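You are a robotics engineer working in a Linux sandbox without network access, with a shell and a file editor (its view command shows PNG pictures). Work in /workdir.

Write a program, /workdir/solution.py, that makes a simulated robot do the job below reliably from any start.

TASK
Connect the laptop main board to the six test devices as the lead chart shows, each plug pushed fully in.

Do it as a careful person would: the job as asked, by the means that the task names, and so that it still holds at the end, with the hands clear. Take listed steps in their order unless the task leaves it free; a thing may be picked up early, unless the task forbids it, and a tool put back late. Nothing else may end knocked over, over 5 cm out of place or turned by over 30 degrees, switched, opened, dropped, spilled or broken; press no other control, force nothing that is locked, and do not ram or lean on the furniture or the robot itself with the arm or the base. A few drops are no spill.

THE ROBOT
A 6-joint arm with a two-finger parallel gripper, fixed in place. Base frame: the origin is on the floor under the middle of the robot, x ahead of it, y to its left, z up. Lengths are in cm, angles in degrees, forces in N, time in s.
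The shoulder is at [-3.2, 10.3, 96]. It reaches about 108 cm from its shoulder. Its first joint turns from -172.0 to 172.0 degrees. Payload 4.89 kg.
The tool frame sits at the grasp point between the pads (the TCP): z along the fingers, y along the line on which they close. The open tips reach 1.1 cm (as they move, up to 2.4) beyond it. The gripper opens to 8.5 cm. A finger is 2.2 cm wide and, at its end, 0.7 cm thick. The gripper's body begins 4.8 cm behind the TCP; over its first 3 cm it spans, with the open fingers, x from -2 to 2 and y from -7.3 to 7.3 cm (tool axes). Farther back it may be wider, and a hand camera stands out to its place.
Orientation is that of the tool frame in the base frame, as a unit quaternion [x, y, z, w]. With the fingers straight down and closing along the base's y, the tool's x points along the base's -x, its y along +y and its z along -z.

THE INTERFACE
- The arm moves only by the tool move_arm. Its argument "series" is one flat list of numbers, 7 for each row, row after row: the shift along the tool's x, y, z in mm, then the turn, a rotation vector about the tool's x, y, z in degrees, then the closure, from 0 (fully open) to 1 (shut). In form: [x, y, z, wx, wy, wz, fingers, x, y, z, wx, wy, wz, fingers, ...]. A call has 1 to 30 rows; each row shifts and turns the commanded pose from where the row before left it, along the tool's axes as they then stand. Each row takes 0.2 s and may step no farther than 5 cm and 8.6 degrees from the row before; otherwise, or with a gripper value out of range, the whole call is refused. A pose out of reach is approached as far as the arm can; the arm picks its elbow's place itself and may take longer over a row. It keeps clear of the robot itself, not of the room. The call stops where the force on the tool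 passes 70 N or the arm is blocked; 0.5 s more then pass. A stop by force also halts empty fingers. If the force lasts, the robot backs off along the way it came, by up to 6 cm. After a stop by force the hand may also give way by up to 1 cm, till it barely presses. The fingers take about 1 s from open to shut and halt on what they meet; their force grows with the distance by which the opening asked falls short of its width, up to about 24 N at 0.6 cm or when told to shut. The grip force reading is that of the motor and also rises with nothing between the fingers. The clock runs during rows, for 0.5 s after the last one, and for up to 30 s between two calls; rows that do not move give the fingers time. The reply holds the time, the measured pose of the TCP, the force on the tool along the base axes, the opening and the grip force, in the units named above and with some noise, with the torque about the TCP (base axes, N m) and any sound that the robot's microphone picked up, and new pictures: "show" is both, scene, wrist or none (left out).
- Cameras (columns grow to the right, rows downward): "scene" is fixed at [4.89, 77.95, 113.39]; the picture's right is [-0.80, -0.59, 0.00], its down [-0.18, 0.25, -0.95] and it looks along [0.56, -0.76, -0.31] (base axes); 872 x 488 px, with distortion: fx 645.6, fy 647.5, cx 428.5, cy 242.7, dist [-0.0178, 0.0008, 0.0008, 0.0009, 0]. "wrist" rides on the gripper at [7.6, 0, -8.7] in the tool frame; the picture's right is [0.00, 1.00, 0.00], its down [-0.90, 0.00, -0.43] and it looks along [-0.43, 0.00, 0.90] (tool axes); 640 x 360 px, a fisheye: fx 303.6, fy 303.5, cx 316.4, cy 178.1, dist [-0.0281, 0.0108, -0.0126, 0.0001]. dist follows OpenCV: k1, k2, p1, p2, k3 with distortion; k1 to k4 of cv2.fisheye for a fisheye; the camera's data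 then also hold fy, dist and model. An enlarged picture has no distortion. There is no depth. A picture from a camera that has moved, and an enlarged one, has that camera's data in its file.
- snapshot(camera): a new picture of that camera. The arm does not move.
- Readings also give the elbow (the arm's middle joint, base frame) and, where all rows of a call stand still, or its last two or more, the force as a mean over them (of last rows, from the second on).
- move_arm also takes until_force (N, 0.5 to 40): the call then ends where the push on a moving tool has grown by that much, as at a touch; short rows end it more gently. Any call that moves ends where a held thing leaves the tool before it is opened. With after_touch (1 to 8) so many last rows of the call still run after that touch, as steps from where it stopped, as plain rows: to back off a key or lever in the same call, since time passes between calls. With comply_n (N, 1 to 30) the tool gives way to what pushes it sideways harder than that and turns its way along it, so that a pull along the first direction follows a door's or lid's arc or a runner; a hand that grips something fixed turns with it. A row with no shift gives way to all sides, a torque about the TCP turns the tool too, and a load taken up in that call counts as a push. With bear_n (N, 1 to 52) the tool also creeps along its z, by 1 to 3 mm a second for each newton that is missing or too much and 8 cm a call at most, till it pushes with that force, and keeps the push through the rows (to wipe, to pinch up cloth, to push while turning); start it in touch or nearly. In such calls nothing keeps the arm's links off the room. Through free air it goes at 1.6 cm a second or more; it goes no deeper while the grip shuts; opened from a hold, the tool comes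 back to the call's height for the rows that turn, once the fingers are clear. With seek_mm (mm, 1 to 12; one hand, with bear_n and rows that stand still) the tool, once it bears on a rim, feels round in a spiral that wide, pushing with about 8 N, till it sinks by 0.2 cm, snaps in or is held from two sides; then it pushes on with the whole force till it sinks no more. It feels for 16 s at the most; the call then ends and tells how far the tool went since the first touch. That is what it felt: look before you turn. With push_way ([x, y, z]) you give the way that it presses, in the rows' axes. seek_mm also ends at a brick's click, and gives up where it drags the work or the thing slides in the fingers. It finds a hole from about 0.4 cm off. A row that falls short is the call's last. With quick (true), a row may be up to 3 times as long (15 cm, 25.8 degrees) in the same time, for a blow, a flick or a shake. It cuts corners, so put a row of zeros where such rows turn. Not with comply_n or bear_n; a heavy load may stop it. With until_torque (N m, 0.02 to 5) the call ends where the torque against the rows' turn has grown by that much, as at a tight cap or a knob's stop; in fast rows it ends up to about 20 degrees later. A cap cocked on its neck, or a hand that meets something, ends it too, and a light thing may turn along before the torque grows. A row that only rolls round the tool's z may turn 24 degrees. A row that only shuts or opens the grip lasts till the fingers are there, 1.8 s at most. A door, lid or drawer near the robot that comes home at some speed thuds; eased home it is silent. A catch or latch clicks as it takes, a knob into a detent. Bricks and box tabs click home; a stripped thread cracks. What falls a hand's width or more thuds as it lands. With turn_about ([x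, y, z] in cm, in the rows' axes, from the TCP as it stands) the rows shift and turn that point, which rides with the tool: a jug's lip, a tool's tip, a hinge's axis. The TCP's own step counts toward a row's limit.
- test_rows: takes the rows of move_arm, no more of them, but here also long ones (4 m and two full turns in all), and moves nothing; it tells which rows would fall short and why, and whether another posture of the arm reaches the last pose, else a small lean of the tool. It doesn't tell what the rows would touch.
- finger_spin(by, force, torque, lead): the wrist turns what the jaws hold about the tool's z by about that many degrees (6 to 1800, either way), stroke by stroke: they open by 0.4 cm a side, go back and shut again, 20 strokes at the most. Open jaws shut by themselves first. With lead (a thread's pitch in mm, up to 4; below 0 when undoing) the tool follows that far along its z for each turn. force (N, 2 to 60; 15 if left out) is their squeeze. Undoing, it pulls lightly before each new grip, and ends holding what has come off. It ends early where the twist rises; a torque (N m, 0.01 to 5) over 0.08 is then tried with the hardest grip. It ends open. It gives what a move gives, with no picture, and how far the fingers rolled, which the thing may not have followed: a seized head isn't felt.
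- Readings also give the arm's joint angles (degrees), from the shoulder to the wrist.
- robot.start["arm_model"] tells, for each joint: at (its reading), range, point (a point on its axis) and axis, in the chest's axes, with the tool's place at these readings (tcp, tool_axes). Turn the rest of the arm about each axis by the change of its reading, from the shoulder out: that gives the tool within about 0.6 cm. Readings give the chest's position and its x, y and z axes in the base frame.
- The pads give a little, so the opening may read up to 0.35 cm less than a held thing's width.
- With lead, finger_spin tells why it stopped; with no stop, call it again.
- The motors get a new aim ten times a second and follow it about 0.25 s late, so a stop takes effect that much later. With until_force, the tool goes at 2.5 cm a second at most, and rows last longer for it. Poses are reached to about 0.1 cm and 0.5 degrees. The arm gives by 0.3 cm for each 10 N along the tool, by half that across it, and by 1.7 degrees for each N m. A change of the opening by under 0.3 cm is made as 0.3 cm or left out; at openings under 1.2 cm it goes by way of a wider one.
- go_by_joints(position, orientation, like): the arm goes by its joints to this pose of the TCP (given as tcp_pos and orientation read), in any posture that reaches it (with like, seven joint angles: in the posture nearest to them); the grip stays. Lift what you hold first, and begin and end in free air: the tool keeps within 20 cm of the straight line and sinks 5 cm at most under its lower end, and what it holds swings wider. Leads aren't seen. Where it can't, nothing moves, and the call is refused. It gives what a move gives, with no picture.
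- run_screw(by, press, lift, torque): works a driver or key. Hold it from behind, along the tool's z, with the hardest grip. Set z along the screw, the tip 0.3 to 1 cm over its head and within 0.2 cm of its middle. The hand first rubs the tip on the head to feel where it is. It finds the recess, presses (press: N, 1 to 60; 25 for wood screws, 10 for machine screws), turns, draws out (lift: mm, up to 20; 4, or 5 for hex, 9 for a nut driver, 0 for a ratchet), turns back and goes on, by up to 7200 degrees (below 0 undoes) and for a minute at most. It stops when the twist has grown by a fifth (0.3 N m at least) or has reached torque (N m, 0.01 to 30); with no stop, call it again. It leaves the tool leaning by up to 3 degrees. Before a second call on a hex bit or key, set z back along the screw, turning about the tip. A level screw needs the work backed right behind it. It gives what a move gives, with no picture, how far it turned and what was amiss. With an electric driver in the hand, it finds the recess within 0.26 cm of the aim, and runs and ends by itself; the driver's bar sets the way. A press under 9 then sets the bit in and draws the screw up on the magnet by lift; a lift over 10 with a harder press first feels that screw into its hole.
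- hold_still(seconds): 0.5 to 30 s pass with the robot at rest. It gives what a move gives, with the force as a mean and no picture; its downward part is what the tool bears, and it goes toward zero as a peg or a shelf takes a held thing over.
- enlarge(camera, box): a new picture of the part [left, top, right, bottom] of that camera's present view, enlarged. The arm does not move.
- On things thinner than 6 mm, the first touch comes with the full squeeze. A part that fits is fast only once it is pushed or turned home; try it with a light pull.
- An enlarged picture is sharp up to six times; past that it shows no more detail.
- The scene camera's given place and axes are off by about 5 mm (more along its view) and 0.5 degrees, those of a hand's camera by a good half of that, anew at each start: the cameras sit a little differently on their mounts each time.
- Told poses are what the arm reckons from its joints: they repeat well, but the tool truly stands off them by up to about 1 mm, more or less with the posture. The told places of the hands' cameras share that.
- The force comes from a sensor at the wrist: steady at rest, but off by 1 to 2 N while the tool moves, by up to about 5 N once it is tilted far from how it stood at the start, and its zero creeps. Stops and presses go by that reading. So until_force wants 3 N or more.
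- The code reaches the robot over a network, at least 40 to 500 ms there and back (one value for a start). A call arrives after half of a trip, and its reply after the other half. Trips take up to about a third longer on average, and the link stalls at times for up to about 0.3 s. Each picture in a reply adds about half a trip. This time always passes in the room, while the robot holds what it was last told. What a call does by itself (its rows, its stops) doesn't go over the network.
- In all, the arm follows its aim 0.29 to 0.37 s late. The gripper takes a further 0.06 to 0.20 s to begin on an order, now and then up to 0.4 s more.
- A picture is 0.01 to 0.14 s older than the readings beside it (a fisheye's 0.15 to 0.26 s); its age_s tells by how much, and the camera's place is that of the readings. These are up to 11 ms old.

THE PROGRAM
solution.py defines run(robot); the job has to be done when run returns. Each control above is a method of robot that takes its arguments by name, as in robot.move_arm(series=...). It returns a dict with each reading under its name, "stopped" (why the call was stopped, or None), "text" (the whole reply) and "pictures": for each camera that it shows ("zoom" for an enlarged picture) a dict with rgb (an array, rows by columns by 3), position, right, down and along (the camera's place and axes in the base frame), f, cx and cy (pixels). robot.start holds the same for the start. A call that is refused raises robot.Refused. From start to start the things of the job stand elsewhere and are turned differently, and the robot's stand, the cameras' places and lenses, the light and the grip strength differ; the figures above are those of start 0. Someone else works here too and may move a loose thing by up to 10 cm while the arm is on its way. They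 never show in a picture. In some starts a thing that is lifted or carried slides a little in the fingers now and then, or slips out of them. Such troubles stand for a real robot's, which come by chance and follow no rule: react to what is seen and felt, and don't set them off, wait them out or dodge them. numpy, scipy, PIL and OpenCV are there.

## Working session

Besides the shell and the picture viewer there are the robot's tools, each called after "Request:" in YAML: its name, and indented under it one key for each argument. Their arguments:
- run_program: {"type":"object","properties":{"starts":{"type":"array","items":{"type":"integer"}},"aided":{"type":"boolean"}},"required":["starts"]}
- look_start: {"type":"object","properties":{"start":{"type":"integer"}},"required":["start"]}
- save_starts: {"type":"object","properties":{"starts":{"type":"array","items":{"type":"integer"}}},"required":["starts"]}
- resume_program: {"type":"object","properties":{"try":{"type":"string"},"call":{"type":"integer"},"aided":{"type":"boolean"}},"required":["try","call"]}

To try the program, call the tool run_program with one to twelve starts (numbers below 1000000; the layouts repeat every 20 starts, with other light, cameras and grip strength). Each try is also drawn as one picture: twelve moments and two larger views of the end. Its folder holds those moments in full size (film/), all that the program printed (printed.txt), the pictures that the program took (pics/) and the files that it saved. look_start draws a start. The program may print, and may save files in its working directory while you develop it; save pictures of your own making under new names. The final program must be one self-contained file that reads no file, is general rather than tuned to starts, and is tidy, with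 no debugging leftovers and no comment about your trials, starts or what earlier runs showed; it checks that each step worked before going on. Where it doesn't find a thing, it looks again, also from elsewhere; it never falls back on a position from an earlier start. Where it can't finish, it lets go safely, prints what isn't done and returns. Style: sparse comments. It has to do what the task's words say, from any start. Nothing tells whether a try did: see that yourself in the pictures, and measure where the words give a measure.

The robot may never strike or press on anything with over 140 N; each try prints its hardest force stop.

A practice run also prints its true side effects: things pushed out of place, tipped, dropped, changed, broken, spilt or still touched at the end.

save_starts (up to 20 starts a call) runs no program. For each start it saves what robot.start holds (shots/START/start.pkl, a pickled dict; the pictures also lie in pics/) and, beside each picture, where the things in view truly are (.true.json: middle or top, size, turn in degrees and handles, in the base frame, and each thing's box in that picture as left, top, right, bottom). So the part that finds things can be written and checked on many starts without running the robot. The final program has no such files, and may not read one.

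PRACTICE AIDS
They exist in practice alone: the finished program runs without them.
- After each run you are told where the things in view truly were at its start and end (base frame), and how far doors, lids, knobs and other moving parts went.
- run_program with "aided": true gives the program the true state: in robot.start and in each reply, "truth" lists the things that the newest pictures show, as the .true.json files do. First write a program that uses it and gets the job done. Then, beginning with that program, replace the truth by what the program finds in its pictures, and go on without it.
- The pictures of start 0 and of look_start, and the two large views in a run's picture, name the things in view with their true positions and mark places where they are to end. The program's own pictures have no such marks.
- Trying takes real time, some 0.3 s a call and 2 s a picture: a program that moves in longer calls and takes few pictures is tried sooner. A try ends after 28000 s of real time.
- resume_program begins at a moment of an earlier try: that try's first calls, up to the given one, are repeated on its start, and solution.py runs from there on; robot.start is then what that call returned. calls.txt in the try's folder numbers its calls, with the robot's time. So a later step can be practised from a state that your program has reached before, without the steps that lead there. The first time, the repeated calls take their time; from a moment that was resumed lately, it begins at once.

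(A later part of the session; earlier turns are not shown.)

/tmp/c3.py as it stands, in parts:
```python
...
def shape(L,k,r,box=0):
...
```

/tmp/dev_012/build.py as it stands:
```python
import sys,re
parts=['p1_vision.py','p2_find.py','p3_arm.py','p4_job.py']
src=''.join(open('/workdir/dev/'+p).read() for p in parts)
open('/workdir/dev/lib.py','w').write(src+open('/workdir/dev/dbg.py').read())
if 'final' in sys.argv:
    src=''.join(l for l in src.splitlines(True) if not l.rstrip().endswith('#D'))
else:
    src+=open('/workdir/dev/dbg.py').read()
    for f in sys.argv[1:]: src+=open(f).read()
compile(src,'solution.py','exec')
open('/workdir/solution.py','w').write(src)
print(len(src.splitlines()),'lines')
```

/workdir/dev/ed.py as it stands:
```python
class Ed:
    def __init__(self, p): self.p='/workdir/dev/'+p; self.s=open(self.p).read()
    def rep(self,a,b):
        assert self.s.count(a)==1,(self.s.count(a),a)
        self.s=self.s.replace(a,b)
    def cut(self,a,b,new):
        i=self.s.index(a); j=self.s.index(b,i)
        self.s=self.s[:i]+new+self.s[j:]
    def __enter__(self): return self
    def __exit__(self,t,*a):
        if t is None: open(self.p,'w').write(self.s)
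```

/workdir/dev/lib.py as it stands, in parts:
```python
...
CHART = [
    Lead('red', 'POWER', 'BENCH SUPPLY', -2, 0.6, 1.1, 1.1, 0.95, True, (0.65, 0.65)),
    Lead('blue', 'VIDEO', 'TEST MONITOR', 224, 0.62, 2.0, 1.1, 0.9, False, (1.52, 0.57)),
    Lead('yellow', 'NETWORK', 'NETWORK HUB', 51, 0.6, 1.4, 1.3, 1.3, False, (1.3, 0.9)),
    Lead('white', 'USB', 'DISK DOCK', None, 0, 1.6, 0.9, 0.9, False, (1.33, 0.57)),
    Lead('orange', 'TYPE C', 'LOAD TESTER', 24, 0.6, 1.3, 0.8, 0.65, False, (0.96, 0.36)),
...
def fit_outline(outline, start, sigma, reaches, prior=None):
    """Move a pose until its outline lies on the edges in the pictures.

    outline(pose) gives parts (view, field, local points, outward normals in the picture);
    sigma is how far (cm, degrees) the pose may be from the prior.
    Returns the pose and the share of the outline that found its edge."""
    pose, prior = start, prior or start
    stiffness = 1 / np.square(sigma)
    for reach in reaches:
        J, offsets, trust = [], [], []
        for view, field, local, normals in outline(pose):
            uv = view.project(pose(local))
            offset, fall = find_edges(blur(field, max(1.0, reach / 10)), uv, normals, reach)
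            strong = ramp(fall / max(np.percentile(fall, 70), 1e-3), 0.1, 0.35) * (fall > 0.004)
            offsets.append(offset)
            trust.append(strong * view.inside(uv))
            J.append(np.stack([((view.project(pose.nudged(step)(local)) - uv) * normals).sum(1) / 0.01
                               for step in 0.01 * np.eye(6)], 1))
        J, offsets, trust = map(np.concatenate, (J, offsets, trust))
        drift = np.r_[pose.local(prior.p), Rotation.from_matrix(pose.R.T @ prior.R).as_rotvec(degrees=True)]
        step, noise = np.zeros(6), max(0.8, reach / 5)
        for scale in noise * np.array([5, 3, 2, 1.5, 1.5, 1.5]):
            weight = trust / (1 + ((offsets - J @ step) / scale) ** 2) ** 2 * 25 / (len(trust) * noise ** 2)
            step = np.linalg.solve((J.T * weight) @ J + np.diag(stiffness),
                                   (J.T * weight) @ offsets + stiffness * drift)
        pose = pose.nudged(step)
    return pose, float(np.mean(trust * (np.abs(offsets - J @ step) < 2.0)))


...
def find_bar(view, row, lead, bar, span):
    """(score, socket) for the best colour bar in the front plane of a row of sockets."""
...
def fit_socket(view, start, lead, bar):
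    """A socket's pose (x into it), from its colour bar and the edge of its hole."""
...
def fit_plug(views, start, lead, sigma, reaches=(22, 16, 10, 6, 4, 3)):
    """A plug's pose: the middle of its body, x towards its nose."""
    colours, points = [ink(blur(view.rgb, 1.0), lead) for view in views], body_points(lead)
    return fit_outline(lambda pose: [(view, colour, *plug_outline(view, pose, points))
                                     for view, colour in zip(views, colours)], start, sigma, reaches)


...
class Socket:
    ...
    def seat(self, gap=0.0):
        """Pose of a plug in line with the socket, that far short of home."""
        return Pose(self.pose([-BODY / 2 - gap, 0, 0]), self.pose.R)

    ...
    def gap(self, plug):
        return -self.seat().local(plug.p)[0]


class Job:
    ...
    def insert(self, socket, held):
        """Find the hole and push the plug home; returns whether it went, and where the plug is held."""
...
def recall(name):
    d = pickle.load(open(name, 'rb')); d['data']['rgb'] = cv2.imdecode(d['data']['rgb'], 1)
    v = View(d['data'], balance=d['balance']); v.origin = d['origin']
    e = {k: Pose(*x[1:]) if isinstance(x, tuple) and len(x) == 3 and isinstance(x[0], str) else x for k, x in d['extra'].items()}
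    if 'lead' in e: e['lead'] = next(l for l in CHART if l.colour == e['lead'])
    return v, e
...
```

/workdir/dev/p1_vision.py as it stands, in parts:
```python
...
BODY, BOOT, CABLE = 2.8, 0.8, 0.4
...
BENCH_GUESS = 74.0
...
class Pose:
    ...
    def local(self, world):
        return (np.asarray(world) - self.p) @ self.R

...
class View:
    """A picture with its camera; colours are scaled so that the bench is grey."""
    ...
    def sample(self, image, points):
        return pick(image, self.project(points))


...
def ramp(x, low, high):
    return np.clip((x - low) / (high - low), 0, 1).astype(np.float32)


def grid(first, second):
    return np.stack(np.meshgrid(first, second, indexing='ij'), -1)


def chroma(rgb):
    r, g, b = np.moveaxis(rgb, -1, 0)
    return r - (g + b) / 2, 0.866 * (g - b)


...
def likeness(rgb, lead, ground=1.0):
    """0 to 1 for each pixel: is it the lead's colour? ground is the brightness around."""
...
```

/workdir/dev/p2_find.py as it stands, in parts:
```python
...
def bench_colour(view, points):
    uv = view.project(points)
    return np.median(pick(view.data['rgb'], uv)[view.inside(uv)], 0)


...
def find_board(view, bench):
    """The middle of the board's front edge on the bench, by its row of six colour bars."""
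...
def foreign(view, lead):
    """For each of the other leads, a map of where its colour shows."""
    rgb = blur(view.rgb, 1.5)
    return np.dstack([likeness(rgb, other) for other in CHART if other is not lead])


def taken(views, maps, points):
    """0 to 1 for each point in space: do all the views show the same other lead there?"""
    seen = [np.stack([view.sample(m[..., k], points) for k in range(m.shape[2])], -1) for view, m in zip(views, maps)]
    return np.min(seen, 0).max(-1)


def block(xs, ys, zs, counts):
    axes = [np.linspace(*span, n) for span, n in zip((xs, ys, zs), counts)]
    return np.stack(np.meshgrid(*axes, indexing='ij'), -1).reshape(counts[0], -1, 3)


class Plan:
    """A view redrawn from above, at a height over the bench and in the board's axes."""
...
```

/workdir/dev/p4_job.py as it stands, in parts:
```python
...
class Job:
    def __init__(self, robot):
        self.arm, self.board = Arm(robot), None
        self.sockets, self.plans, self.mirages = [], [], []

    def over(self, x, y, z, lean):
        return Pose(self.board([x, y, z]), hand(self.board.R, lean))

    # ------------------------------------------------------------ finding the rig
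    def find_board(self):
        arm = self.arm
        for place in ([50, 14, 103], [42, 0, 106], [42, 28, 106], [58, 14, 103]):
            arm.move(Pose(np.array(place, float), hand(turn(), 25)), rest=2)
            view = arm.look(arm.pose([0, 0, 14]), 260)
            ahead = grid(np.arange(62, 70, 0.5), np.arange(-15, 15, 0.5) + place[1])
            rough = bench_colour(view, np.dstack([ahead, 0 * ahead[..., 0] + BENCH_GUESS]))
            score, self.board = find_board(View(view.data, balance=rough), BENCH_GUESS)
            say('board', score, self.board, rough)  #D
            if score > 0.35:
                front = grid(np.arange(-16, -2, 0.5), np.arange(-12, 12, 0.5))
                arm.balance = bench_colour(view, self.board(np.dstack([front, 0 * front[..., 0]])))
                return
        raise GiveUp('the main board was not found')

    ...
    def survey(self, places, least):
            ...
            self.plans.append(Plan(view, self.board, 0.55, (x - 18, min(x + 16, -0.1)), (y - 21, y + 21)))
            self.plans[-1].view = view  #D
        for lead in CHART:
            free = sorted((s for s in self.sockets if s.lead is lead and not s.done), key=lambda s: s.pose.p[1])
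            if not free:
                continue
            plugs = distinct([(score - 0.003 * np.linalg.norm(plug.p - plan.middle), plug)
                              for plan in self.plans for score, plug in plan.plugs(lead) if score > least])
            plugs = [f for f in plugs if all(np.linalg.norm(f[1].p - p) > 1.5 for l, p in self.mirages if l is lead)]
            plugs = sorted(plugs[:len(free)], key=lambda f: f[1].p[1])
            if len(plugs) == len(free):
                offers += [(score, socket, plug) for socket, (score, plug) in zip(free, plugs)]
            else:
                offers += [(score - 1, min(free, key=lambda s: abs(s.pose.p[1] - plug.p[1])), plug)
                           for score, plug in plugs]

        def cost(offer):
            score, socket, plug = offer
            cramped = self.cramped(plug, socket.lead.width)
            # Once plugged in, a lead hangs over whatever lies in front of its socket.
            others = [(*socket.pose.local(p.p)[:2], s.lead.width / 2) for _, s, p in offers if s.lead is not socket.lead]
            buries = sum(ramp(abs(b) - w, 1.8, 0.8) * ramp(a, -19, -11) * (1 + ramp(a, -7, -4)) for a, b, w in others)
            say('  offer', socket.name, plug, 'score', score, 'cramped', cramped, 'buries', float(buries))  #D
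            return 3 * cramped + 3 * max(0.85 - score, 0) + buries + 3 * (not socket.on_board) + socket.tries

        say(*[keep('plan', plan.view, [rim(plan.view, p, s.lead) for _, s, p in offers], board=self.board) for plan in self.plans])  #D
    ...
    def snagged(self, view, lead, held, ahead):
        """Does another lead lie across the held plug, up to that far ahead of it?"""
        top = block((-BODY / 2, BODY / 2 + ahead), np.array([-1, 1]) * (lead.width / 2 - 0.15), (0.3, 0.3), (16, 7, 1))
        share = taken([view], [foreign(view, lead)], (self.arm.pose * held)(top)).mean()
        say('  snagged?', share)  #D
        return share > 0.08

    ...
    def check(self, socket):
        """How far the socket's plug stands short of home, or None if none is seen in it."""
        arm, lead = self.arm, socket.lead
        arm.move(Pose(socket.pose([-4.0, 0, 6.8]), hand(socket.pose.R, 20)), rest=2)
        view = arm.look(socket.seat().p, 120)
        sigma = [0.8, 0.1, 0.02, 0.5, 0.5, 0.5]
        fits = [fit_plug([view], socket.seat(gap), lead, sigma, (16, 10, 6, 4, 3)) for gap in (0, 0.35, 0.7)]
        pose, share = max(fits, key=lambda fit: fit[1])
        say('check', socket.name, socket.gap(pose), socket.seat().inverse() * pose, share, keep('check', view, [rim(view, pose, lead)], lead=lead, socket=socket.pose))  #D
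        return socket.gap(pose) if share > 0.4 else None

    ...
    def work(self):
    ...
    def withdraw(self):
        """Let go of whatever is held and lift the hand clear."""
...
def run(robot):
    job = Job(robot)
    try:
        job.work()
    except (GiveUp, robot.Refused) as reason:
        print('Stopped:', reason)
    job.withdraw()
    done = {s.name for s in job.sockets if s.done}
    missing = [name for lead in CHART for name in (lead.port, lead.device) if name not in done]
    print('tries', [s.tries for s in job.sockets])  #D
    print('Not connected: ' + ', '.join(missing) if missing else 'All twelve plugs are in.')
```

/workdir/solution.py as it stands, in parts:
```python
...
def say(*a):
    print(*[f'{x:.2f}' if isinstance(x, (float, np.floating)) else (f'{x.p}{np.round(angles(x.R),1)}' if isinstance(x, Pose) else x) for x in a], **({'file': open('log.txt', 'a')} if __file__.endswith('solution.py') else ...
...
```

View /workdir/v/a.png

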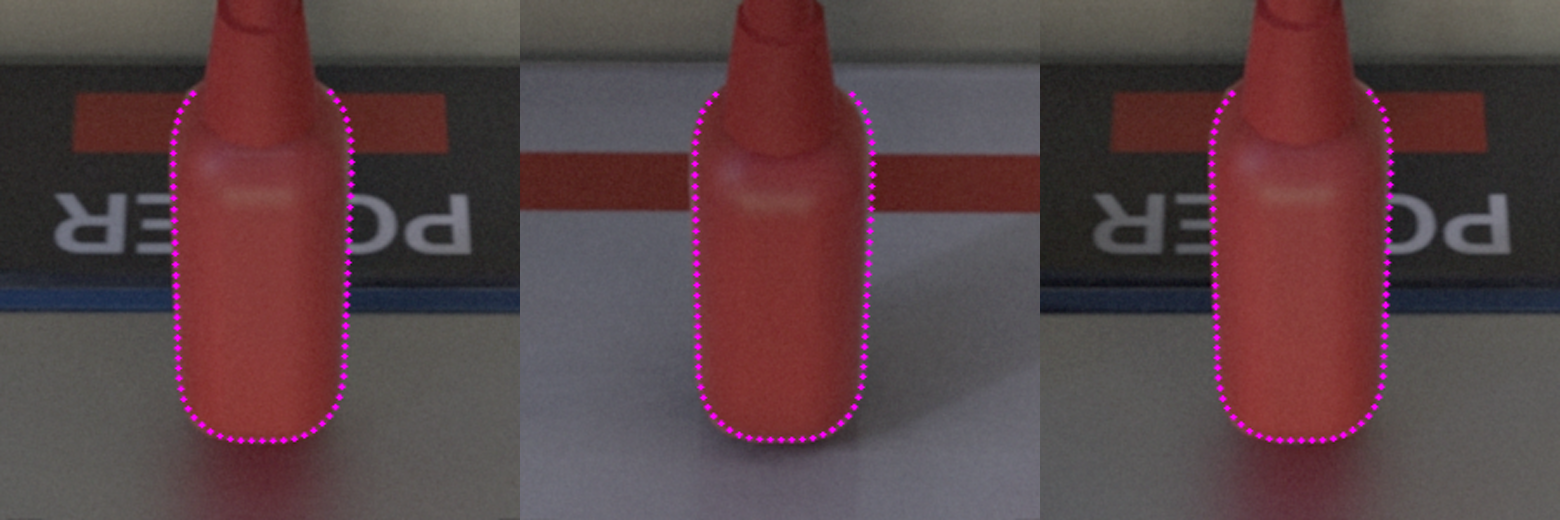

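```bash
cd /workdir && python3 - <<'EOF'
import sys; sys.path.insert(0,'dev')
from ed import Ed
with Ed('p1_vision.py') as e:
    e.rep("(np.abs(offsets - J @ step) < 2.0)))", "(np.abs(offsets - J @ step) < reach / 1.5)))")
EOF
python3 dev/build.py; cat > /tmp/c6.py <<'EOF'
import sys,glob,re; sys.path.insert(0,'dev')
from lib import *
from multiprocessing import Pool
cv2.setNumThreads(1)
def chk(f):
    v,e=recall(f)
    if 'socket' in e: pose=e['socket']
    else:
        _,st=find_bar(v,e['start'],e['lead'],e['bar'],(-1.6,1.6)); pose,_=fit_socket(v,st,e['lead'],e['bar'])
    s=Socket(e['lead'],'',pose,None); out=[]
    for reaches in ((16,10,6,4,3),(16,10,6,5,5)):
        fits = [fit_plug([v], s.seat(gap), e['lead'], [0.8, 0.1, 0.02, 0.5, 0.5, 0.5], reaches) for gap in (0, 0.35, 0.7)]
        pose, share = max(fits, key=lambda fit: fit[1]); out+=[s.gap(pose),share]
    return e['lead'].colour,out
with Pool(8) as pool:
    pos=pool.map(chk,sorted(glob.glob('runs/01[67]_start*/d*_check.pkl')))
    neg=pool.map(chk,sorted(glob.glob('runs/01[67]_start*/d*_socket.pkl')))
for l in CHART:
    r=np.array([x for c,x in pos if c==l.colour]); n=np.array([x for c,x in neg if c==l.colour])
    print(l.colour,len(r),'in: min',r.min(0),'max',r.max(0),'empty: max',n[:,1::2].max(0),'with small gap',[round(max([0]+list(n[n[:,k]<.3,k+1])),2) for k in (0,2)])
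print(chk('runs/018_start40/d014_check.pkl'),chk('runs/018_start40/d016_check.pkl'))
EOF
python3 /tmp/c6.py
```

```text
1117 lines
red 96 in: min [-0.13  0.56 -0.13  0.61] max [0.07 0.89 0.06 0.96] empty: max [0.19 0.22] with small gap [np.float64(0.19), np.float64(0.22)]
blue 96 in: min [-0.12  0.94 -0.12  0.95] max [0.08 1.   0.08 1.  ] empty: max [0.53 0.63] with small gap [np.float64(0.53), np.float64(0.57)]
yellow 96 in: min [-0.14  0.82 -0.13  0.92] max [0.02 0.96 0.02 1.  ] empty: max [0.35 0.36] with small gap [np.float64(0.35), np.float64(0.36)]
white 96 in: min [-0.1   0.92 -0.1   0.92] max [0.05 0.99 0.05 0.99] empty: max [0.5  0.61] with small gap [np.float64(0.44), np.float64(0.48)]
orange 96 in: min [-0.12  0.62 -0.11  0.92] max [0.01 1.   0.01 1.  ] empty: max [0.24 0.24] with small gap [np.float64(0.24), np.float64(0.24)]
green 96 in: min [-0.14  0.82 -0.14  0.88] max [0.06 1.   0.06 1.  ] empty: max [0.14 0.15] with small gap [np.float64(0.1), np.float64(0.1)]
('red', [np.float64(0.7257512162433386), 0.10256410390138626, np.float64(0.7288514960783061), 0.10256410390138626]) ('white', [np.float64(0.6530151099326957), 0.3938405513763428, np.float64(0.653529191402086), 0.47174614667892456])
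```

```bash
cd /workdir && python3 - <<'EOF'
import sys; sys.path.insert(0,'dev')
from ed import Ed
with Ed('p4_job.py') as e:
    e.rep("lead, sigma, (16, 10, 6, 4, 3)) for gap", "lead, sigma, (16, 10, 6, 5, 5)) for gap")
    e.rep("return socket.gap(pose) if share > 0.4 else None", "return socket.gap(pose) if share > (0.4 if lead.round else 0.7) else None")
    e.rep("""            score, self.board = find_board(View(view.data, balance=rough), BENCH_GUESS)
            say('board', score, self.board, rough)  #D
            if score > 0.35:
                front = grid(np.arange(-16, -2, 0.5), np.arange(-12, 12, 0.5))
                arm.balance = bench_colour(view, self.board(np.dstack([front, 0 * front[..., 0]])))
                return
""", """            score, board = find_board(View(view.data, balance=rough), BENCH_GUESS)
            say('board', score, board, rough)  #D
            if score > 0.35:
                self.board = board
                arm.balance = bench_colour(view, board(block((-16, -2.5), (-12, 11.5), (0, 0), (28, 48, 1))))
                return
""")
    e.rep("""            ahead = grid(np.arange(62, 70, 0.5), np.arange(-15, 15, 0.5) + place[1])
            rough = bench_colour(view, np.dstack([ahead, 0 * ahead[..., 0] + BENCH_GUESS]))
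""", """            rough = bench_colour(view, block((62, 69.5), (-15, 15), (0, 0), (16, 60, 1)) + [0, place[1], BENCH_GUESS])
""")
    e.rep("""            plugs = [f for f in plugs if all(np.linalg.norm(f[1].p - p) > 1.5 for l, p in self.mirages if l is lead)]
""", """            mirages = [place for other, place in self.mirages if other is lead]
            plugs = [f for f in plugs if all(np.linalg.norm(f[1].p - place) > 1.5 for place in mirages)]
""")
    e.rep("""            others = [(*socket.pose.local(p.p)[:2], s.lead.width / 2) for _, s, p in offers if s.lead is not socket.lead]
            buries = sum(ramp(abs(b) - w, 1.8, 0.8) * ramp(a, -19, -11) * (1 + ramp(a, -7, -4)) for a, b, w in others)
""", """            others = [(*socket.pose.local(p.p)[:2], s.lead.width / 2)
                      for _, s, p in offers if s.lead is not socket.lead]
            buries = sum(ramp(abs(y) - half, 1.8, 0.8) * ramp(x, -19, -11) * (1 + ramp(x, -7, -4))
                         for x, y, half in others)
""")
    e.rep("""    try:
        job.work()
    except (GiveUp, robot.Refused) as reason:
        print('Stopped:', reason)
    job.withdraw()
""", """    for step in (job.work, job.withdraw):
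        try:
            step()
        except (GiveUp, robot.Refused) as reason:
            print('Stopped:', reason)
""")
    e.rep("""        top = block((-BODY / 2, BODY / 2 + ahead), np.array([-1, 1]) * (lead.width / 2 - 0.15), (0.3, 0.3), (16, 7, 1))
""", """        half = lead.width / 2 - 0.15
        top = block((-BODY / 2, BODY / 2 + ahead), (-half, half), (0.3, 0.3), (16, 7, 1))
""")
    e.rep("""        self.sockets, self.plans, self.mirages = [], [], []
""", """        self.sockets, self.plans = [], []
        self.mirages = []  # (lead, place) of what looked like a loose plug but gave no grasp
""")
    e.rep("""    def over(self, x, y, z, lean):
""", """    def over(self, x, y, z, lean):
        \"\"\"A tool pose at a place in the board's axes.\"\"\"
""")
with Ed('p2_find.py') as e:
    e.rep("""    seen = [np.stack([view.sample(m[..., k], points) for k in range(m.shape[2])], -1) for view, m in zip(views, maps)]
    return np.min(seen, 0).max(-1)
""", """    return np.min([[view.sample(image, points) for image in images] for view, images in zip(views, maps)], 0).max(0)
""")
    e.rep("return np.dstack([likeness(rgb, other) for other in CHART if other is not lead])", "return [likeness(rgb, other) for other in CHART if other is not lead]")
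    e.rep("""def block(xs, ys, zs, counts):
    axes = [np.linspace(*span, n) for span, n in zip((xs, ys, zs), counts)]
    return np.stack(np.meshgrid(*axes, indexing='ij'), -1).reshape(counts[0], -1, 3)


""", "")
with Ed('p1_vision.py') as e:
    e.rep("""def chroma(rgb):""", """def block(xs, ys, zs, counts):
    axes = [np.linspace(*span, n) for span, n in zip((xs, ys, zs), counts)]
    return np.stack(np.meshgrid(*axes, indexing='ij'), -1).reshape(counts[0], -1, 3)


def chroma(rgb):""")
EOF
python3 dev/build.py final && awk 'length>120{print FILENAME": "FNR": "length}' solution.py; python3 -m pyflakes solution.py 2>&1 | head; python3 -m pycodestyle --max-line-length=120 solution.py 2>&1 | head; python3 dev/build.py
```

```text
1058 lines
python3.13: No module named pyflakes
python3.13: No module named pycodestyle
1121 lines
```

Request:
run_program:
  starts: [101,103,104,106,107,108,110,111,112,114,118,122]

```text
start 101: the program ran to its end; ended at 746 s after 479 calls; force stops 0; side effects: none; picture: runs/019_start101/film.png
truly, at the start (base frame, cm): red test lead middle [63.5, 20.2, 74.3]; red plug middle [70.9, 18.9, 74.5], turned -68.0 degrees; red plug middle [67.8, 26.3, 74.5], turned -68.0 degrees; blue test lead middle [61.9, 22.7, 74.2]; blue plug middle [72.2, 12.6, 74.5], turned -90.0 degrees; blue plug middle [72.2, 32.9, 74.5], turned -90.0 degrees; yellow test lead middle [51.5, 24.3, 72.9]; yellow plug middle [64.9, 7.6, 74.6], turned -92.0 degrees; yellow plug middle [65.8, 40.2, 74.6], turned -92.0 degrees; white test lead middle [56.2, -9.0, 74.2]; white plug middle [72.0, 5.5, 74.4], turned -97.0 degrees; white plug middle [68.1, -26.8, 74.4], turned -97.0 degrees; orange test lead middle [58.0, -9.5,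 74.2]; orange plug middle [67.1, 1.6, 74.4], turned -84.0 degrees; orange plug middle [69.3, -18.5, 74.4], turned -84.0 degrees; green test lead middle [63.3, -4.4, 74.3]
truly, at the end (base frame, cm): red test lead middle [71.4, 20.2, 77.3]; red plug middle [77.7, 16.2, 77.6], turned -90.0 degrees; red plug middle [77.7, 24.2, 77.6], turned -90.0 degrees; blue test lead middle [67.6, 22.7, 75.6]; blue plug middle [77.7, 12.6, 77.6], turned -90.0 degrees; blue plug middle [77.7, 32.9, 77.6], turned -90.0 degrees; yellow test lead middle [63.7, 24.7, 75.2]; yellow plug middle [77.9, 9.0, 77.6], turned -90.0 degrees; yellow plug middle [77.9, 41.6, 77.6], turned -90.0 degrees; white test lead middle [63.6, -10.5, 75.2]; white plug middle [77.7, 5.3, 77.6], turned -90.0 degrees; white plug middle [77.6, -27.3, 77.6], turned -90.0 degrees; orange test lead middle [67.6, -8.3, 75.6]; orange plug middle [77.5, 1.8, 77.6], turned -90.0 degrees; orange plug middle [77.5, -18.5, 77.6], turned -90.0 degrees; green test lead middle [71.4, -5.8, 77.3]
tries [1, 1, 1, 1, 1, 1, 1, 1, 1, 1, 1, 1]
All twelve plugs are in.

start 103: the program ran to its end; ended at 724 s after 460 calls; force stops 0; side effects: none; picture: runs/019_start103/film.png
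truly, at the start (base frame, cm): red test lead middle [60.9, 22.9, 74.3]; red plug middle [66.2, 17.6, 74.5], turned -102.0 degrees; red plug middle [68.0, 25.4, 74.5], turned -102.0 degrees; blue test lead middle [56.9, 22.5, 74.2]; blue plug middle [67.5, 12.6, 74.5], turned -89.0 degrees; blue plug middle [67.0, 32.9, 74.5], turned -89.0 degrees; yellow test lead middle [51.4, 24.3, 74.2]; yellow plug middle [69.1, 8.3, 74.6], turned -76.0 degrees; yellow plug middle [61.5, 40.0, 74.6], turned -76.0 degrees; white test lead middle [47.6, -9.9, 73.2]; white plug middle [60.6, 7.1, 74.4], turned -87.0 degrees; white plug middle [62.2, -25.5, 74.4], turned -87.0 degrees; orange test lead middle [59.0, -6.9, 74.2]; orange plug middle [71.6, 0.1, 74.4], turned -106.0 degrees; orange plug middle [66.0, -19.4, 74.4], turned -106.0 degrees; green test lead middle [56.0, -5.7, 74.6]
truly, at the end (base frame, cm): red test lead middle [66.4, 20.2, 77.1]; red plug middle [72.7, 16.2, 77.6], turned -90.0 degrees; red plug middle [72.7, 24.2, 77.6], turned -90.0 degrees; blue test lead middle [62.6, 22.7, 75.6]; blue plug middle [72.6, 12.6, 77.6], turned -90.0 degrees; blue plug middle [72.6, 32.9, 77.6], turned -90.0 degrees; yellow test lead middle [58.9, 27.4, 75.1]; yellow plug middle [72.8, 9.0, 77.6], turned -90.0 degrees; yellow plug middle [72.8, 41.6, 77.5], turned -90.0 degrees; white test lead middle [58.6, -10.3, 75.3]; white plug middle [72.7, 5.4, 77.6], turned -90.0 degrees; white plug middle [72.7, -27.2, 77.6], turned -90.0 degrees; orange test lead middle [62.6, -8.3, 75.6]; orange plug middle [72.5, 1.8, 77.6], turned -90.0 degrees; orange plug middle [72.5, -18.5, 77.6], turned -90.0 degrees; green test lead middle [66.4, -5.8, 77.2]
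tries [1, 1, 1, 1, 1, 1, 1, 1, 1, 1, 1, 1]
All twelve plugs are in.

start 104: the program ran to its end; ended at 632 s after 458 calls; force stops 0; side effects: none; picture: runs/019_start104/film.png
truly, at the start (base frame, cm): red test lead middle [61.1, 27.6, 74.3]; red plug middle [68.6, 27.0, 74.5], turned -63.0 degrees; red plug middle [64.9, 34.1, 74.5], turned -63.0 degrees; blue test lead middle [55.8, 32.9, 74.2]; blue plug middle [65.7, 22.4, 74.5], turned -92.0 degrees; blue plug middle [66.4, 42.7, 74.5], turned -92.0 degrees; yellow test lead middle [56.0, 33.6, 74.2]; yellow plug middle [70.7, 15.9, 74.6], turned -88.0 degrees; yellow plug middle [69.6, 48.4, 74.6], turned -88.0 degrees; white test lead middle [49.6, -3.7, 74.1]; white plug middle [59.2, 15.5, 74.4], turned -76.0 degrees; white plug middle [67.1, -16.1, 74.4], turned -76.0 degrees; orange test lead middle [54.7, -0.1, 74.2]; orange plug middle [63.4, 11.4, 74.4], turned -82.0 degrees; orange plug middle [66.2, -8.7, 74.4], turned -82.0 degrees; green test lead middle [63.0, 0.7, 74.3]
truly, at the end (base frame, cm): red test lead middle [66.4, 30.2, 77.2]; red plug middle [72.7, 26.2, 77.6], turned -90.0 degrees; red plug middle [72.7, 34.2, 77.6], turned -90.0 degrees; blue test lead middle [62.6, 32.7, 75.6]; blue plug middle [72.7, 42.9, 77.6], turned -90.0 degrees; yellow test lead middle [58.5, 36.0, 75.2]; yellow plug middle [72.9, 19.0, 77.6], turned -90.0 degrees; yellow plug middle [72.9, 51.6, 77.6], turned -90.0 degrees; white test lead middle [58.6, -1.4, 75.2]; white plug middle [72.7, 15.4, 77.6], turned -90.0 degrees; white plug middle [72.6, -17.2, 77.6], turned -90.0 degrees; orange test lead middle [62.6, 1.7, 75.6]; orange plug middle [72.5, 11.8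, 77.6], turned -90.0 degrees; orange plug middle [72.5, -8.5, 77.6], turned -90.0 degrees; green test lead middle [66.4, 4.2, 77.3]; green plug middle [72.9, 8.2, 77.6], turned -90.0 degrees
tries [1, 1, 1, 1, 1, 1, 1, 1, 1, 1, 1, 1]
All twelve plugs are in.

start 106: the program ran to its end; ended at 712 s after 480 calls; force stops 0; side effects: none; picture: runs/019_start106/film.png
truly, at the start (base frame, cm): red test lead middle [73.7, 28.4, 74.3]; red plug middle [80.3, 24.8, 74.5], turned -86.0 degrees; red plug middle [79.7, 32.8, 74.5], turned -86.0 degrees; blue test lead middle [63.3, 36.5, 74.2]; blue plug middle [69.7, 23.5, 74.5], turned -109.0 degrees; blue plug middle [76.3, 42.7, 74.5], turned -109.0 degrees; yellow test lead middle [65.7, 35.0, 74.4]; yellow plug middle [79.6, 19.0, 74.6], turned -90.0 degrees; yellow plug middle [79.6, 51.6, 74.6], turned -88.0 degrees; white test lead middle [56.9, -2.7, 73.0]; white plug middle [69.6, 14.4, 74.4], turned -86.0 degrees; white plug middle [71.6, -18.1, 74.4], turned -86.0 degrees; orange test lead middle [65.2, 2.6, 74.2]; orange plug middle [75.7, 12.5, 74.4], turned -92.0 degrees; orange plug middle [75.1, -7.8, 74.4], turned -92.0 degrees; green test lead middle [70.4, -1.2, 74.3]
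truly, at the end (base frame, cm): red test lead middle [76.3, 30.2, 77.5]; red plug middle [82.7, 26.2, 77.6], turned -90.0 degrees; red plug middle [82.6, 34.2, 77.7], turned -90.0 degrees; blue test lead middle [72.6, 32.7, 75.6]; blue plug middle [82.6, 22.6, 77.6], turned -90.0 degrees; blue plug middle [82.6, 42.9, 77.6], turned -90.0 degrees; yellow test lead middle [68.7, 34.7, 75.1]; yellow plug middle [82.9, 19.0, 77.6], turned -90.0 degrees; yellow plug middle [82.9, 51.6, 77.6], turned -90.0 degrees; white test lead middle [68.6, -0.7, 75.3]; white plug middle [82.7, 15.4, 77.6], turned -90.0 degrees; white plug middle [82.7, -17.2, 77.6], turned -90.0 degrees; orange test lead middle [72.6, 1.7, 75.6]; orange plug middle [82.5, 11.8, 77.6], turned -90.0 degrees; orange plug middle [82.5, -8.5, 77.6], turned -90.0 degrees; green test lead middle [76.4, 4.2, 77.4]
tries [1, 1, 1, 1, 1, 1, 1, 1, 1, 1, 1, 1]
All twelve plugs are in.

start 107: the program ran to its end; ended at 833 s after 592 calls; force stops 0; side effects: none; picture: runs/019_start107/film.png
truly, at the start (base frame, cm): red test lead middle [59.6, 20.7, 74.3]; red plug middle [66.4, 17.5, 74.5], turned -83.0 degrees; red plug middle [65.4, 25.4, 74.5], turned -83.0 degrees; blue test lead middle [57.1, 23.1, 74.2]; blue plug middle [67.1, 12.7, 74.5], turned -91.0 degrees; blue plug middle [67.6, 33.0, 74.5], turned -91.0 degrees; yellow test lead middle [51.1, 25.4, 74.2]; yellow plug middle [65.4, 9.3, 74.6], turned -89.0 degrees; yellow plug middle [65.0, 41.9, 74.6], turned -89.0 degrees; white test lead middle [53.9, -7.9, 74.2]; white plug middle [70.8, 5.4, 74.4], turned -95.0 degrees; white plug middle [65.1, -26.6, 74.4], turned -101.0 degrees; orange test lead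 middle [55.9, -8.9, 74.2]; orange plug middle [68.1, -1.4, 74.4], turned -104.0 degrees; orange plug middle [63.5, -21.2, 74.4], turned -103.0 degrees; green test lead middle [54.4, -1.4, 74.5]
truly, at the end (base frame, cm): red test lead middle [66.3, 20.2, 77.2]; red plug middle [72.7, 16.2, 77.6], turned -90.0 degrees; red plug middle [72.7, 24.2, 77.6], turned -90.0 degrees; blue test lead middle [62.6, 22.7, 75.5]; blue plug middle [72.6, 12.6, 77.5], turned -90.0 degrees; blue plug middle [72.6, 32.9, 77.6], turned -90.0 degrees; yellow test lead middle [58.6, 25.0, 75.2]; yellow plug middle [72.9, 9.0, 77.6], turned -90.0 degrees; yellow plug middle [72.9, 41.6, 77.6], turned -90.0 degrees; white test lead middle [58.8, -10.6, 75.3]; white plug middle [72.6, 5.4, 77.6], turned -90.0 degrees; white plug middle [72.7, -27.2, 77.6], turned -90.0 degrees; orange test lead middle [62.6, -8.3, 75.6]; orange plug middle [72.5, 1.8, 77.6], turned -90.0 degrees; orange plug middle [72.5, -18.5, 77.6], turned -90.0 degrees; green test lead middle [66.4, -5.8, 77.3]
tries [1, 1, 1, 1, 1, 1, 1, 1, 2, 1, 1, 1]
All twelve plugs are in.

start 108: the program ran to its end; ended at 687 s after 461 calls; force stops 0; side effects: none; picture: runs/019_start108/film.png
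truly, at the start (base frame, cm): red test lead middle [74.3, 21.9, 74.3]; red plug middle [79.7, 16.8, 74.5], turned -101.0 degrees; red plug middle [81.2, 24.7, 74.5], turned -101.0 degrees; blue test lead middle [71.9, 22.7, 74.2]; blue plug middle [82.2, 12.6, 74.5], turned -90.0 degrees; blue plug middle [82.2, 32.9, 74.5], turned -90.0 degrees; yellow test lead middle [63.8, 23.7, 73.9]; yellow plug middle [79.3, 8.8, 74.6], turned -85.0 degrees; yellow plug middle [76.4, 41.2, 74.6], turned -85.0 degrees; white test lead middle [62.8, -11.5, 73.2]; white plug middle [75.9, 5.4, 74.4], turned -88.0 degrees; white plug middle [77.2, -27.1, 74.4], turned -88.0 degrees; orange test lead middle [67.4, -6.7, 74.2]; orange plug middle [78.9, 1.9, 74.4], turned -98.0 degrees; orange plug middle [76.1, -18.2, 74.4], turned -98.0 degrees; green test lead middle [75.7, -4.2, 74.3]
truly, at the end (base frame, cm): red test lead middle [81.4, 20.2, 77.2]; red plug middle [87.7, 16.2, 77.6], turned -90.0 degrees; red plug middle [87.7, 24.2, 77.6], turned -90.0 degrees; blue test lead middle [77.6, 22.7, 75.6]; blue plug middle [87.7, 12.6, 77.6], turned -90.0 degrees; blue plug middle [87.7, 32.9, 77.6], turned -90.0 degrees; yellow test lead middle [73.7, 24.6, 75.1]; yellow plug middle [87.9, 8.9, 77.6], turned -90.0 degrees; yellow plug middle [87.9, 41.6, 77.6], turned -90.0 degrees; white test lead middle [73.8, -11.1, 75.3]; white plug middle [87.7, 5.4, 77.6], turned -90.0 degrees; white plug middle [87.6, -27.3, 77.6], turned -90.0 degrees; orange test lead middle [77.6, -8.3, 75.6]; orange plug middle [87.5, 1.8, 77.6], turned -90.0 degrees; orange plug middle [87.5, -18.6, 77.6], turned -90.0 degrees; green test lead middle [81.4, -5.8, 77.3]
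tries [1, 1, 1, 1, 1, 1, 1, 1, 1, 1, 1, 1]
All twelve plugs are in.

start 110: the program ran to its end; ended at 621 s after 461 calls; force stops 0; side effects: none; picture: runs/019_start110/film.png
truly, at the start (base frame, cm): red test lead middle [65.0, 27.6, 74.6]; red plug middle [69.2, 21.5, 74.6], turned -112.0 degrees; red plug middle [72.5, 28.8, 74.5], turned -112.0 degrees; blue test lead middle [67.8, 26.7, 74.2]; blue plug middle [79.3, 17.9, 74.5], turned -84.0 degrees; blue plug middle [76.8, 38.0, 74.5], turned -81.0 degrees; yellow test lead middle [62.1, 30.7, 74.2]; yellow plug middle [75.9, 14.1, 74.6], turned -91.0 degrees; yellow plug middle [76.6, 46.7, 74.6], turned -91.0 degrees; white test lead middle [58.5, -3.2, 74.0]; white plug middle [75.0, 10.5, 74.4], turned -100.0 degrees; white plug middle [69.5, -21.7, 74.4], turned -100.0 degrees; orange test lead middle [67.4, 1.5, 74.2]; orange plug middle [81.2, 7.4, 74.4], turned -114.0 degrees; orange plug middle [72.9, -11.3, 74.4], turned -115.0 degrees; green test lead middle [73.4, -6.7, 74.3]
truly, at the end (base frame, cm): red test lead middle [76.4, 25.2, 77.1]; red plug middle [82.7, 21.2, 77.6], turned -90.0 degrees; red plug middle [82.7, 29.2, 77.6], turned -90.0 degrees; blue test lead middle [72.6, 27.7, 75.6]; blue plug middle [82.6, 17.6, 77.6], turned -90.0 degrees; blue plug middle [82.6, 37.9, 77.6], turned -90.0 degrees; yellow test lead middle [68.6, 30.2, 75.1]; yellow plug middle [82.9, 14.0, 77.6], turned -90.0 degrees; yellow plug middle [82.8, 46.6, 77.6], turned -90.0 degrees; white test lead middle [68.6, -5.7, 75.2]; white plug middle [82.7, 10.4, 77.6], turned -90.0 degrees; white plug middle [82.7, -22.2, 77.6], turned -90.0 degrees; orange test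 lead middle [72.5, -4.1, 75.6]; orange plug middle [82.5, 6.8, 77.6], turned -90.0 degrees; orange plug middle [82.5, -13.5, 77.6], turned -90.0 degrees; green test lead middle [76.4, -0.8, 77.3]
tries [1, 1, 1, 1, 1, 1, 1, 1, 1, 1, 1, 1]
All twelve plugs are in.

start 111: the program ran to its end; ended at 635 s after 454 calls; force stops 0; side effects: none; picture: runs/019_start111/film.png
truly, at the start (base frame, cm): red test lead middle [62.7, 24.7, 74.3]; red plug middle [68.2, 19.7, 74.5], turned -100.0 degrees; red plug middle [69.6, 27.5, 74.5], turned -100.0 degrees; blue test lead middle [59.1, 23.3, 74.2]; blue plug middle [68.5, 12.4, 74.5], turned -94.0 degrees; blue plug middle [70.1, 32.7, 74.5], turned -94.0 degrees; yellow test lead middle [57.0, 23.4, 74.2]; yellow plug middle [72.5, 8.4, 74.6], turned -85.0 degrees; yellow plug middle [69.7, 40.9, 74.6], turned -85.0 degrees; white test lead middle [52.3, -10.7, 73.1]; white plug middle [66.1, 5.5, 74.4], turned -90.0 degrees; white plug middle [65.9, -27.1, 74.4], turned -90.0 degrees; orange test lead middle [58.1, -8.5, 74.2]; orange plug middle [67.6, 2.4, 74.4], turned -86.0 degrees; orange plug middle [69.0, -17.9, 74.4], turned -86.0 degrees; green test lead middle [62.0, -3.4, 74.3]
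truly, at the end (base frame, cm): red test lead middle [71.4, 20.2, 77.2]; red plug middle [77.7, 16.2, 77.6], turned -90.0 degrees; red plug middle [77.7, 24.2, 77.6], turned -90.0 degrees; blue test lead middle [67.6, 22.7, 75.6]; blue plug middle [77.6, 12.6, 77.6], turned -90.0 degrees; blue plug middle [77.6, 32.9, 77.6], turned -90.0 degrees; yellow test lead middle [63.6, 24.6, 75.1]; yellow plug middle [77.8, 9.0, 77.6], turned -90.0 degrees; yellow plug middle [77.9, 41.6, 77.6], turned -90.0 degrees; white test lead middle [63.6, -10.8, 75.2]; white plug middle [77.7, 5.4, 77.6], turned -90.0 degrees; white plug middle [77.7, -27.2, 77.6], turned -90.0 degrees; orange test lead middle [67.6, -8.3, 75.6]; orange plug middle [77.5, 1.8, 77.6], turned -90.0 degrees; orange plug middle [77.5, -18.5, 77.6], turned -90.0 degrees; green test lead middle [71.4, -5.8, 77.2]
tries [1, 1, 1, 1, 1, 1, 1, 1, 1, 1, 1, 1]
All twelve plugs are in.

start 112: the program ran to its end; ended at 719 s after 473 calls; force stops 0; side effects: none; picture: runs/019_start112/film.png
truly, at the start (base frame, cm): red test lead middle [70.1, 21.7, 74.3]; red plug middle [77.6, 21.4, 74.5], turned -60.0 degrees; red plug middle [73.6, 28.3, 74.5], turned -60.0 degrees; blue test lead middle [65.3, 23.2, 74.2]; blue plug middle [75.3, 12.7, 74.5], turned -92.0 degrees; blue plug middle [75.9, 33.0, 74.5], turned -92.0 degrees; yellow test lead middle [64.6, 24.5, 74.2]; yellow plug middle [79.7, 7.3, 74.6], turned -87.0 degrees; yellow plug middle [78.1, 39.8, 74.6], turned -87.0 degrees; white test lead middle [59.0, -11.7, 74.1]; white plug middle [70.9, 6.1, 74.4], turned -83.0 degrees; white plug middle [74.8, -26.2, 74.4], turned -83.0 degrees; orange test lead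 middle [66.9, -6.6, 74.2]; orange plug middle [79.7, 0.0, 74.4], turned -107.0 degrees; orange plug middle [73.7, -19.3, 74.4], turned -107.0 degrees; green test lead middle [70.3, -7.2, 74.3]
truly, at the end (base frame, cm): red test lead middle [76.4, 20.2, 77.2]; red plug middle [82.7, 16.2, 77.6], turned -90.0 degrees; red plug middle [82.7, 24.2, 77.6], turned -90.0 degrees; blue test lead middle [72.6, 22.7, 75.6]; blue plug middle [82.7, 32.9, 77.6], turned -90.0 degrees; yellow test lead middle [68.5, 25.9, 75.2]; yellow plug middle [82.9, 9.0, 77.6], turned -90.0 degrees; yellow plug middle [82.9, 41.6, 77.6], turned -90.0 degrees; white test lead middle [68.6, -10.7, 75.3]; white plug middle [82.7, 5.4, 77.6], turned -90.0 degrees; white plug middle [82.6, -27.3, 77.6], turned -90.0 degrees; orange test lead middle [72.6, -8.3, 75.6]; orange plug middle [82.5, 1.8, 77.6], turned -90.0 degrees; orange plug middle [82.5, -18.5, 77.6], turned -90.0 degrees; green test lead middle [76.4, -5.8, 77.3]; green plug middle [82.9, -1.8, 77.6], turned -90.0 degrees
tries [1, 1, 1, 1, 1, 1, 1, 1, 1, 1, 1, 1]
All twelve plugs are in.

start 114: the program ran to its end; ended at 675 s after 477 calls; force stops 0; side effects: none; picture: runs/019_start114/film.png
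truly, at the start (base frame, cm): red test lead middle [57.4, 26.5, 74.3]; red plug middle [64.6, 24.6, 74.5], turned -72.0 degrees; red plug middle [62.2, 32.2, 74.5], turned -72.0 degrees; blue test lead middle [46.2, 32.5, 74.2]; blue plug middle [56.4, 21.8, 74.5], turned -96.0 degrees; blue plug middle [56.7, 42.0, 74.5], turned -94.0 degrees; yellow test lead middle [46.7, 27.2, 74.3]; yellow plug middle [65.1, 15.9, 74.6], turned -72.0 degrees; yellow plug middle [55.6, 47.1, 74.6], turned -70.0 degrees; white test lead middle [45.8, -1.5, 74.3]; white plug middle [58.7, 15.5, 74.4], turned -91.0 degrees; white plug middle [60.3, -17.4, 74.4], turned -87.0 degrees; orange test lead middle [47.6, 1.6, 74.2]; orange plug middle [58.5, 11.0, 74.4], turned -94.0 degrees; orange plug middle [57.1, -9.2, 74.4], turned -94.0 degrees; green test lead middle [56.8, 7.9, 74.3]
truly, at the end (base frame, cm): red test lead middle [61.4, 30.2, 77.2]; red plug middle [67.7, 26.2, 77.6], turned -90.0 degrees; red plug middle [67.7, 34.2, 77.6], turned -90.0 degrees; blue test lead middle [57.6, 32.7, 75.6]; blue plug middle [67.7, 22.6, 77.6], turned -90.0 degrees; blue plug middle [67.7, 42.9, 77.6], turned -90.0 degrees; yellow test lead middle [54.7, 31.9, 75.2]; yellow plug middle [67.8, 19.0, 77.6], turned -90.0 degrees; yellow plug middle [67.9, 51.6, 77.6], turned -90.0 degrees; white test lead middle [53.8, -0.1, 75.2]; white plug middle [67.7, 15.4, 77.6], turned -90.0 degrees; white plug middle [67.6, -17.2, 77.6], turned -90.0 degrees; orange test lead middle [57.6, 1.7, 75.6]; orange plug middle [67.5, 11.8, 77.6], turned -90.0 degrees; orange plug middle [67.5, -8.5, 77.6], turned -90.0 degrees; green test lead middle [61.5, 3.3, 77.3]
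tries [1, 1, 1, 1, 1, 1, 1, 1, 1, 1, 1, 1]
All twelve plugs are in.

start 118: the program ran to its end; ended at 627 s after 460 calls; force stops 0; side effects: none; picture: runs/019_start118/film.png
truly, at the start (base frame, cm): red test lead middle [73.5, 24.7, 74.3]; red plug middle [77.9, 18.7, 74.5], turned -112.0 degrees; red plug middle [80.8, 26.1, 74.5], turned -112.0 degrees; blue test lead middle [68.9, 20.8, 74.2]; blue plug middle [80.9, 12.6, 74.5], turned -80.0 degrees; blue plug middle [77.2, 32.6, 74.5], turned -80.0 degrees; yellow test lead middle [69.2, 22.6, 74.2]; yellow plug middle [85.1, 4.9, 74.6], turned -84.0 degrees; yellow plug middle [81.7, 37.3, 74.6], turned -84.0 degrees; white test lead middle [65.7, -14.5, 74.2]; white plug middle [75.5, 4.5, 74.4], turned -77.0 degrees; white plug middle [83.1, -27.2, 74.4], turned -77.0 degrees; orange test lead middle [69.5, -8.9, 74.2]; orange plug middle [80.3, 0.7, 74.4], turned -93.0 degrees; orange plug middle [79.1, -19.6, 74.4], turned -93.0 degrees; green test lead middle [71.2, -6.3, 74.3]
truly, at the end (base frame, cm): red test lead middle [81.4, 20.2, 77.2]; red plug middle [87.7, 16.2, 77.6], turned -90.0 degrees; red plug middle [87.7, 24.2, 77.6], turned -90.0 degrees; blue test lead middle [77.6, 22.7, 75.5]; blue plug middle [87.6, 12.6, 77.6], turned -90.0 degrees; blue plug middle [87.6, 32.9, 77.6], turned -90.0 degrees; yellow test lead middle [73.5, 26.9, 75.2]; yellow plug middle [87.9, 9.0, 77.6], turned -90.0 degrees; yellow plug middle [87.9, 41.6, 77.6], turned -90.0 degrees; white test lead middle [73.6, -10.9, 75.3]; white plug middle [87.7, 5.4, 77.6], turned -90.0 degrees; white plug middle [87.7, -27.2, 77.6], turned -90.0 degrees; orange test lead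 middle [77.6, -8.3, 75.6]; orange plug middle [87.5, 1.8, 77.6], turned -90.0 degrees; orange plug middle [87.5, -18.5, 77.6], turned -90.0 degrees; green test lead middle [81.4, -5.7, 77.1]
tries [1, 1, 1, 1, 1, 1, 1, 1, 1, 1, 1, 1]
All twelve plugs are in.

start 122: the program ran to its end; ended at 838 s after 513 calls; force stops 0; side effects: none; picture: runs/019_start122/film.png
truly, at the start (base frame, cm): red test lead middle [60.2, 26.0, 74.3]; red plug middle [65.1, 20.4, 74.5], turned -107.0 degrees; red plug middle [67.4, 28.0, 74.5], turned -107.0 degrees; blue test lead middle [51.7, 27.1, 74.2]; blue plug middle [58.0, 14.1, 74.5], turned -114.0 degrees; blue plug middle [65.0, 32.8, 74.5], turned -110.0 degrees; yellow test lead middle [53.7, 23.1, 74.4]; yellow plug middle [71.2, 9.4, 74.6], turned -81.0 degrees; yellow plug middle [64.2, 41.2, 74.6], turned -77.0 degrees; white test lead middle [50.8, -13.0, 74.2]; white plug middle [62.3, 5.1, 74.4], turned -82.0 degrees; white plug middle [67.0, -27.1, 74.4], turned -82.0 degrees; orange test lead middle [56.4, -8.7, 74.2]; orange plug middle [66.4, 1.7, 74.4], turned -89.0 degrees; orange plug middle [66.8, -18.6, 74.4], turned -89.0 degrees; green test lead middle [63.8, 2.4, 74.7]
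truly, at the end (base frame, cm): red test lead middle [66.4, 20.2, 77.2]; red plug middle [72.7, 16.2, 77.6], turned -90.0 degrees; red plug middle [72.7, 24.2, 77.6], turned -90.0 degrees; blue test lead middle [62.6, 22.7, 75.5]; blue plug middle [72.6, 12.6, 77.6], turned -90.0 degrees; blue plug middle [72.6, 32.9, 77.6], turned -90.0 degrees; yellow test lead middle [58.7, 24.5, 75.1]; yellow plug middle [72.9, 9.0, 77.6], turned -90.0 degrees; yellow plug middle [72.8, 41.6, 77.6], turned -90.0 degrees; white test lead middle [58.6, -11.3, 75.2]; white plug middle [72.7, 5.4, 77.6], turned -90.0 degrees; white plug middle [72.7, -27.2, 77.6], turned -90.0 degrees; orange test lead middle [62.6, -8.3, 75.6]; orange plug middle [72.5, 1.8, 77.6], turned -90.0 degrees; orange plug middle [72.5, -18.5, 77.6], turned -90.0 degrees; green test lead middle [66.4, -5.8, 77.7]
tries [1, 1, 1, 1, 1, 1, 1, 1, 3, 1, 1, 1]
All twelve plugs are in.
```

```bash
cd /workdir; python3 dev/events.py runs/019_start* | cut -c1-170; grep -il thud runs/019_start*/calls.txt runs/019_start*/log.txt
```

```text
## runs/019_start101 mount [-0.19  0.3   0.43] 0.68 [14 socket looks 12
TYPE C orange t 165.90
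      inspect [67.3   1.68 74.37][ 6. -0.  0.] -> [67.22  1.66 74.32][ 5.6 -0.7 -5.1] 0.91 d033_look d034_look offer [67.0, 1.68]
TEST SPEAKER green t 664.60
      in hand [-0.16 -0.03 -0.  ][-0.  0.  0.] 1.00 d108_hand
## runs/019_start103 mount [0.09 0.47 0.32] 0.70 [130.  socket looks 12
USB white t 329.70
      at grip [ 0.66 -0.04 -0.09][-0.  -4.6  0. ] 0.86 d059_grip
NETWORK HUB yellow t 538.50
      in hand [ 0.05 -0.03 -0.13][ 0.1  4.1 -0.1] 1.00 d092_hand
## runs/019_start104 mount [ 0.05 -0.03  0.35] 0.75 [12 socket looks 12
## runs/019_start106 mount [ 0.07 -0.15  0.43] 0.70 [14 socket looks 12
## runs/019_start107 mount [-0.18  0.11  0.21] 0.60 [11 mount [-0.18  0.08  0.16] 0.65 [11 mount [-0.15  0.08  0.2 ] 0.63 [11 socket looks 12
VIDEO blue t 56.90
      in hand [ 0.01 -0.03 -0.02][ 0.2  4.1 -0.3] 1.00 d022_hand
AUDIO green t 298.00
      snagged? 0.06
TEST SPEAKER green t 543.60
      6 pushes
      put down [67.1  -6.38 74.47][-0. -0.  0.]
      forces [33.42  2.93  4.94]
## runs/019_start108 mount [-0.02  0.13  0.39] 0.73 [15 socket looks 12
## runs/019_start110 mount [ 0.09 -0.17  0.1 ] 0.82 [14 socket looks 12
## runs/019_start111 mount [0.13 0.12 0.02] 0.76 [112.  socket looks 12
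## runs/019_start112 mount [-0.05 -0.1   0.22] 0.83 [14 socket looks 12
## runs/019_start114 mount [-0.13 -0.2  -0.58] 0.79 [14 socket looks 12
USB white t 306.40
        room [0.18 0.   0.25 0.5 ] [0.27 0
      down [ 0.03 -0.    0.2 ] [-0.4  0.6  6.3] 2.30
      grip 1.60 27.90 [0.74 2.5  5.96]
      at grip [ 0.26 -0.02  0.02][ 0.2  5.6 -0.2] 0.70 d059_grip
      in hand [0.18 0.01 0.12][ 0.2  4.7 -0.3] 0.97 d060_hand
      slid [-0.2   0.01 -0.07]
## runs/019_start118 mount [-0.37  0.04 -0.09] 0.69 [12 socket looks 12
## runs/019_start122 mount [-0.25  0.01 -0.27] 0.64 [14 mount [-0.2  -0.02 -0.29] 0.64 [14 mount [-0.19  0.01 -0.3 ] 0.74 [14 socket looks 12
TEST SPEAKER green t 688.10
      0 pushes
      approach (20, np.float64(-20.0))
      STOP stopped in row 4: the force on the tool changed by as much as was asked; the commanded pose now
      down [-0.72 -0.17  1.74] [-5.6  0.   3.2] 3.53
TEST SPEAKER green t 712.10
      0 pushes
      approach (20, np.float64(-20.0))
      grip 0.94 33.00 [-3.67  1.39  0.88]
      at grip [-0.44  0.03  0.  ][ 0.  0. -0.] 1.00 d114_grip
      put down [ 67.08 -10.91  74.47][ 0.1 -0.   0. ]
```

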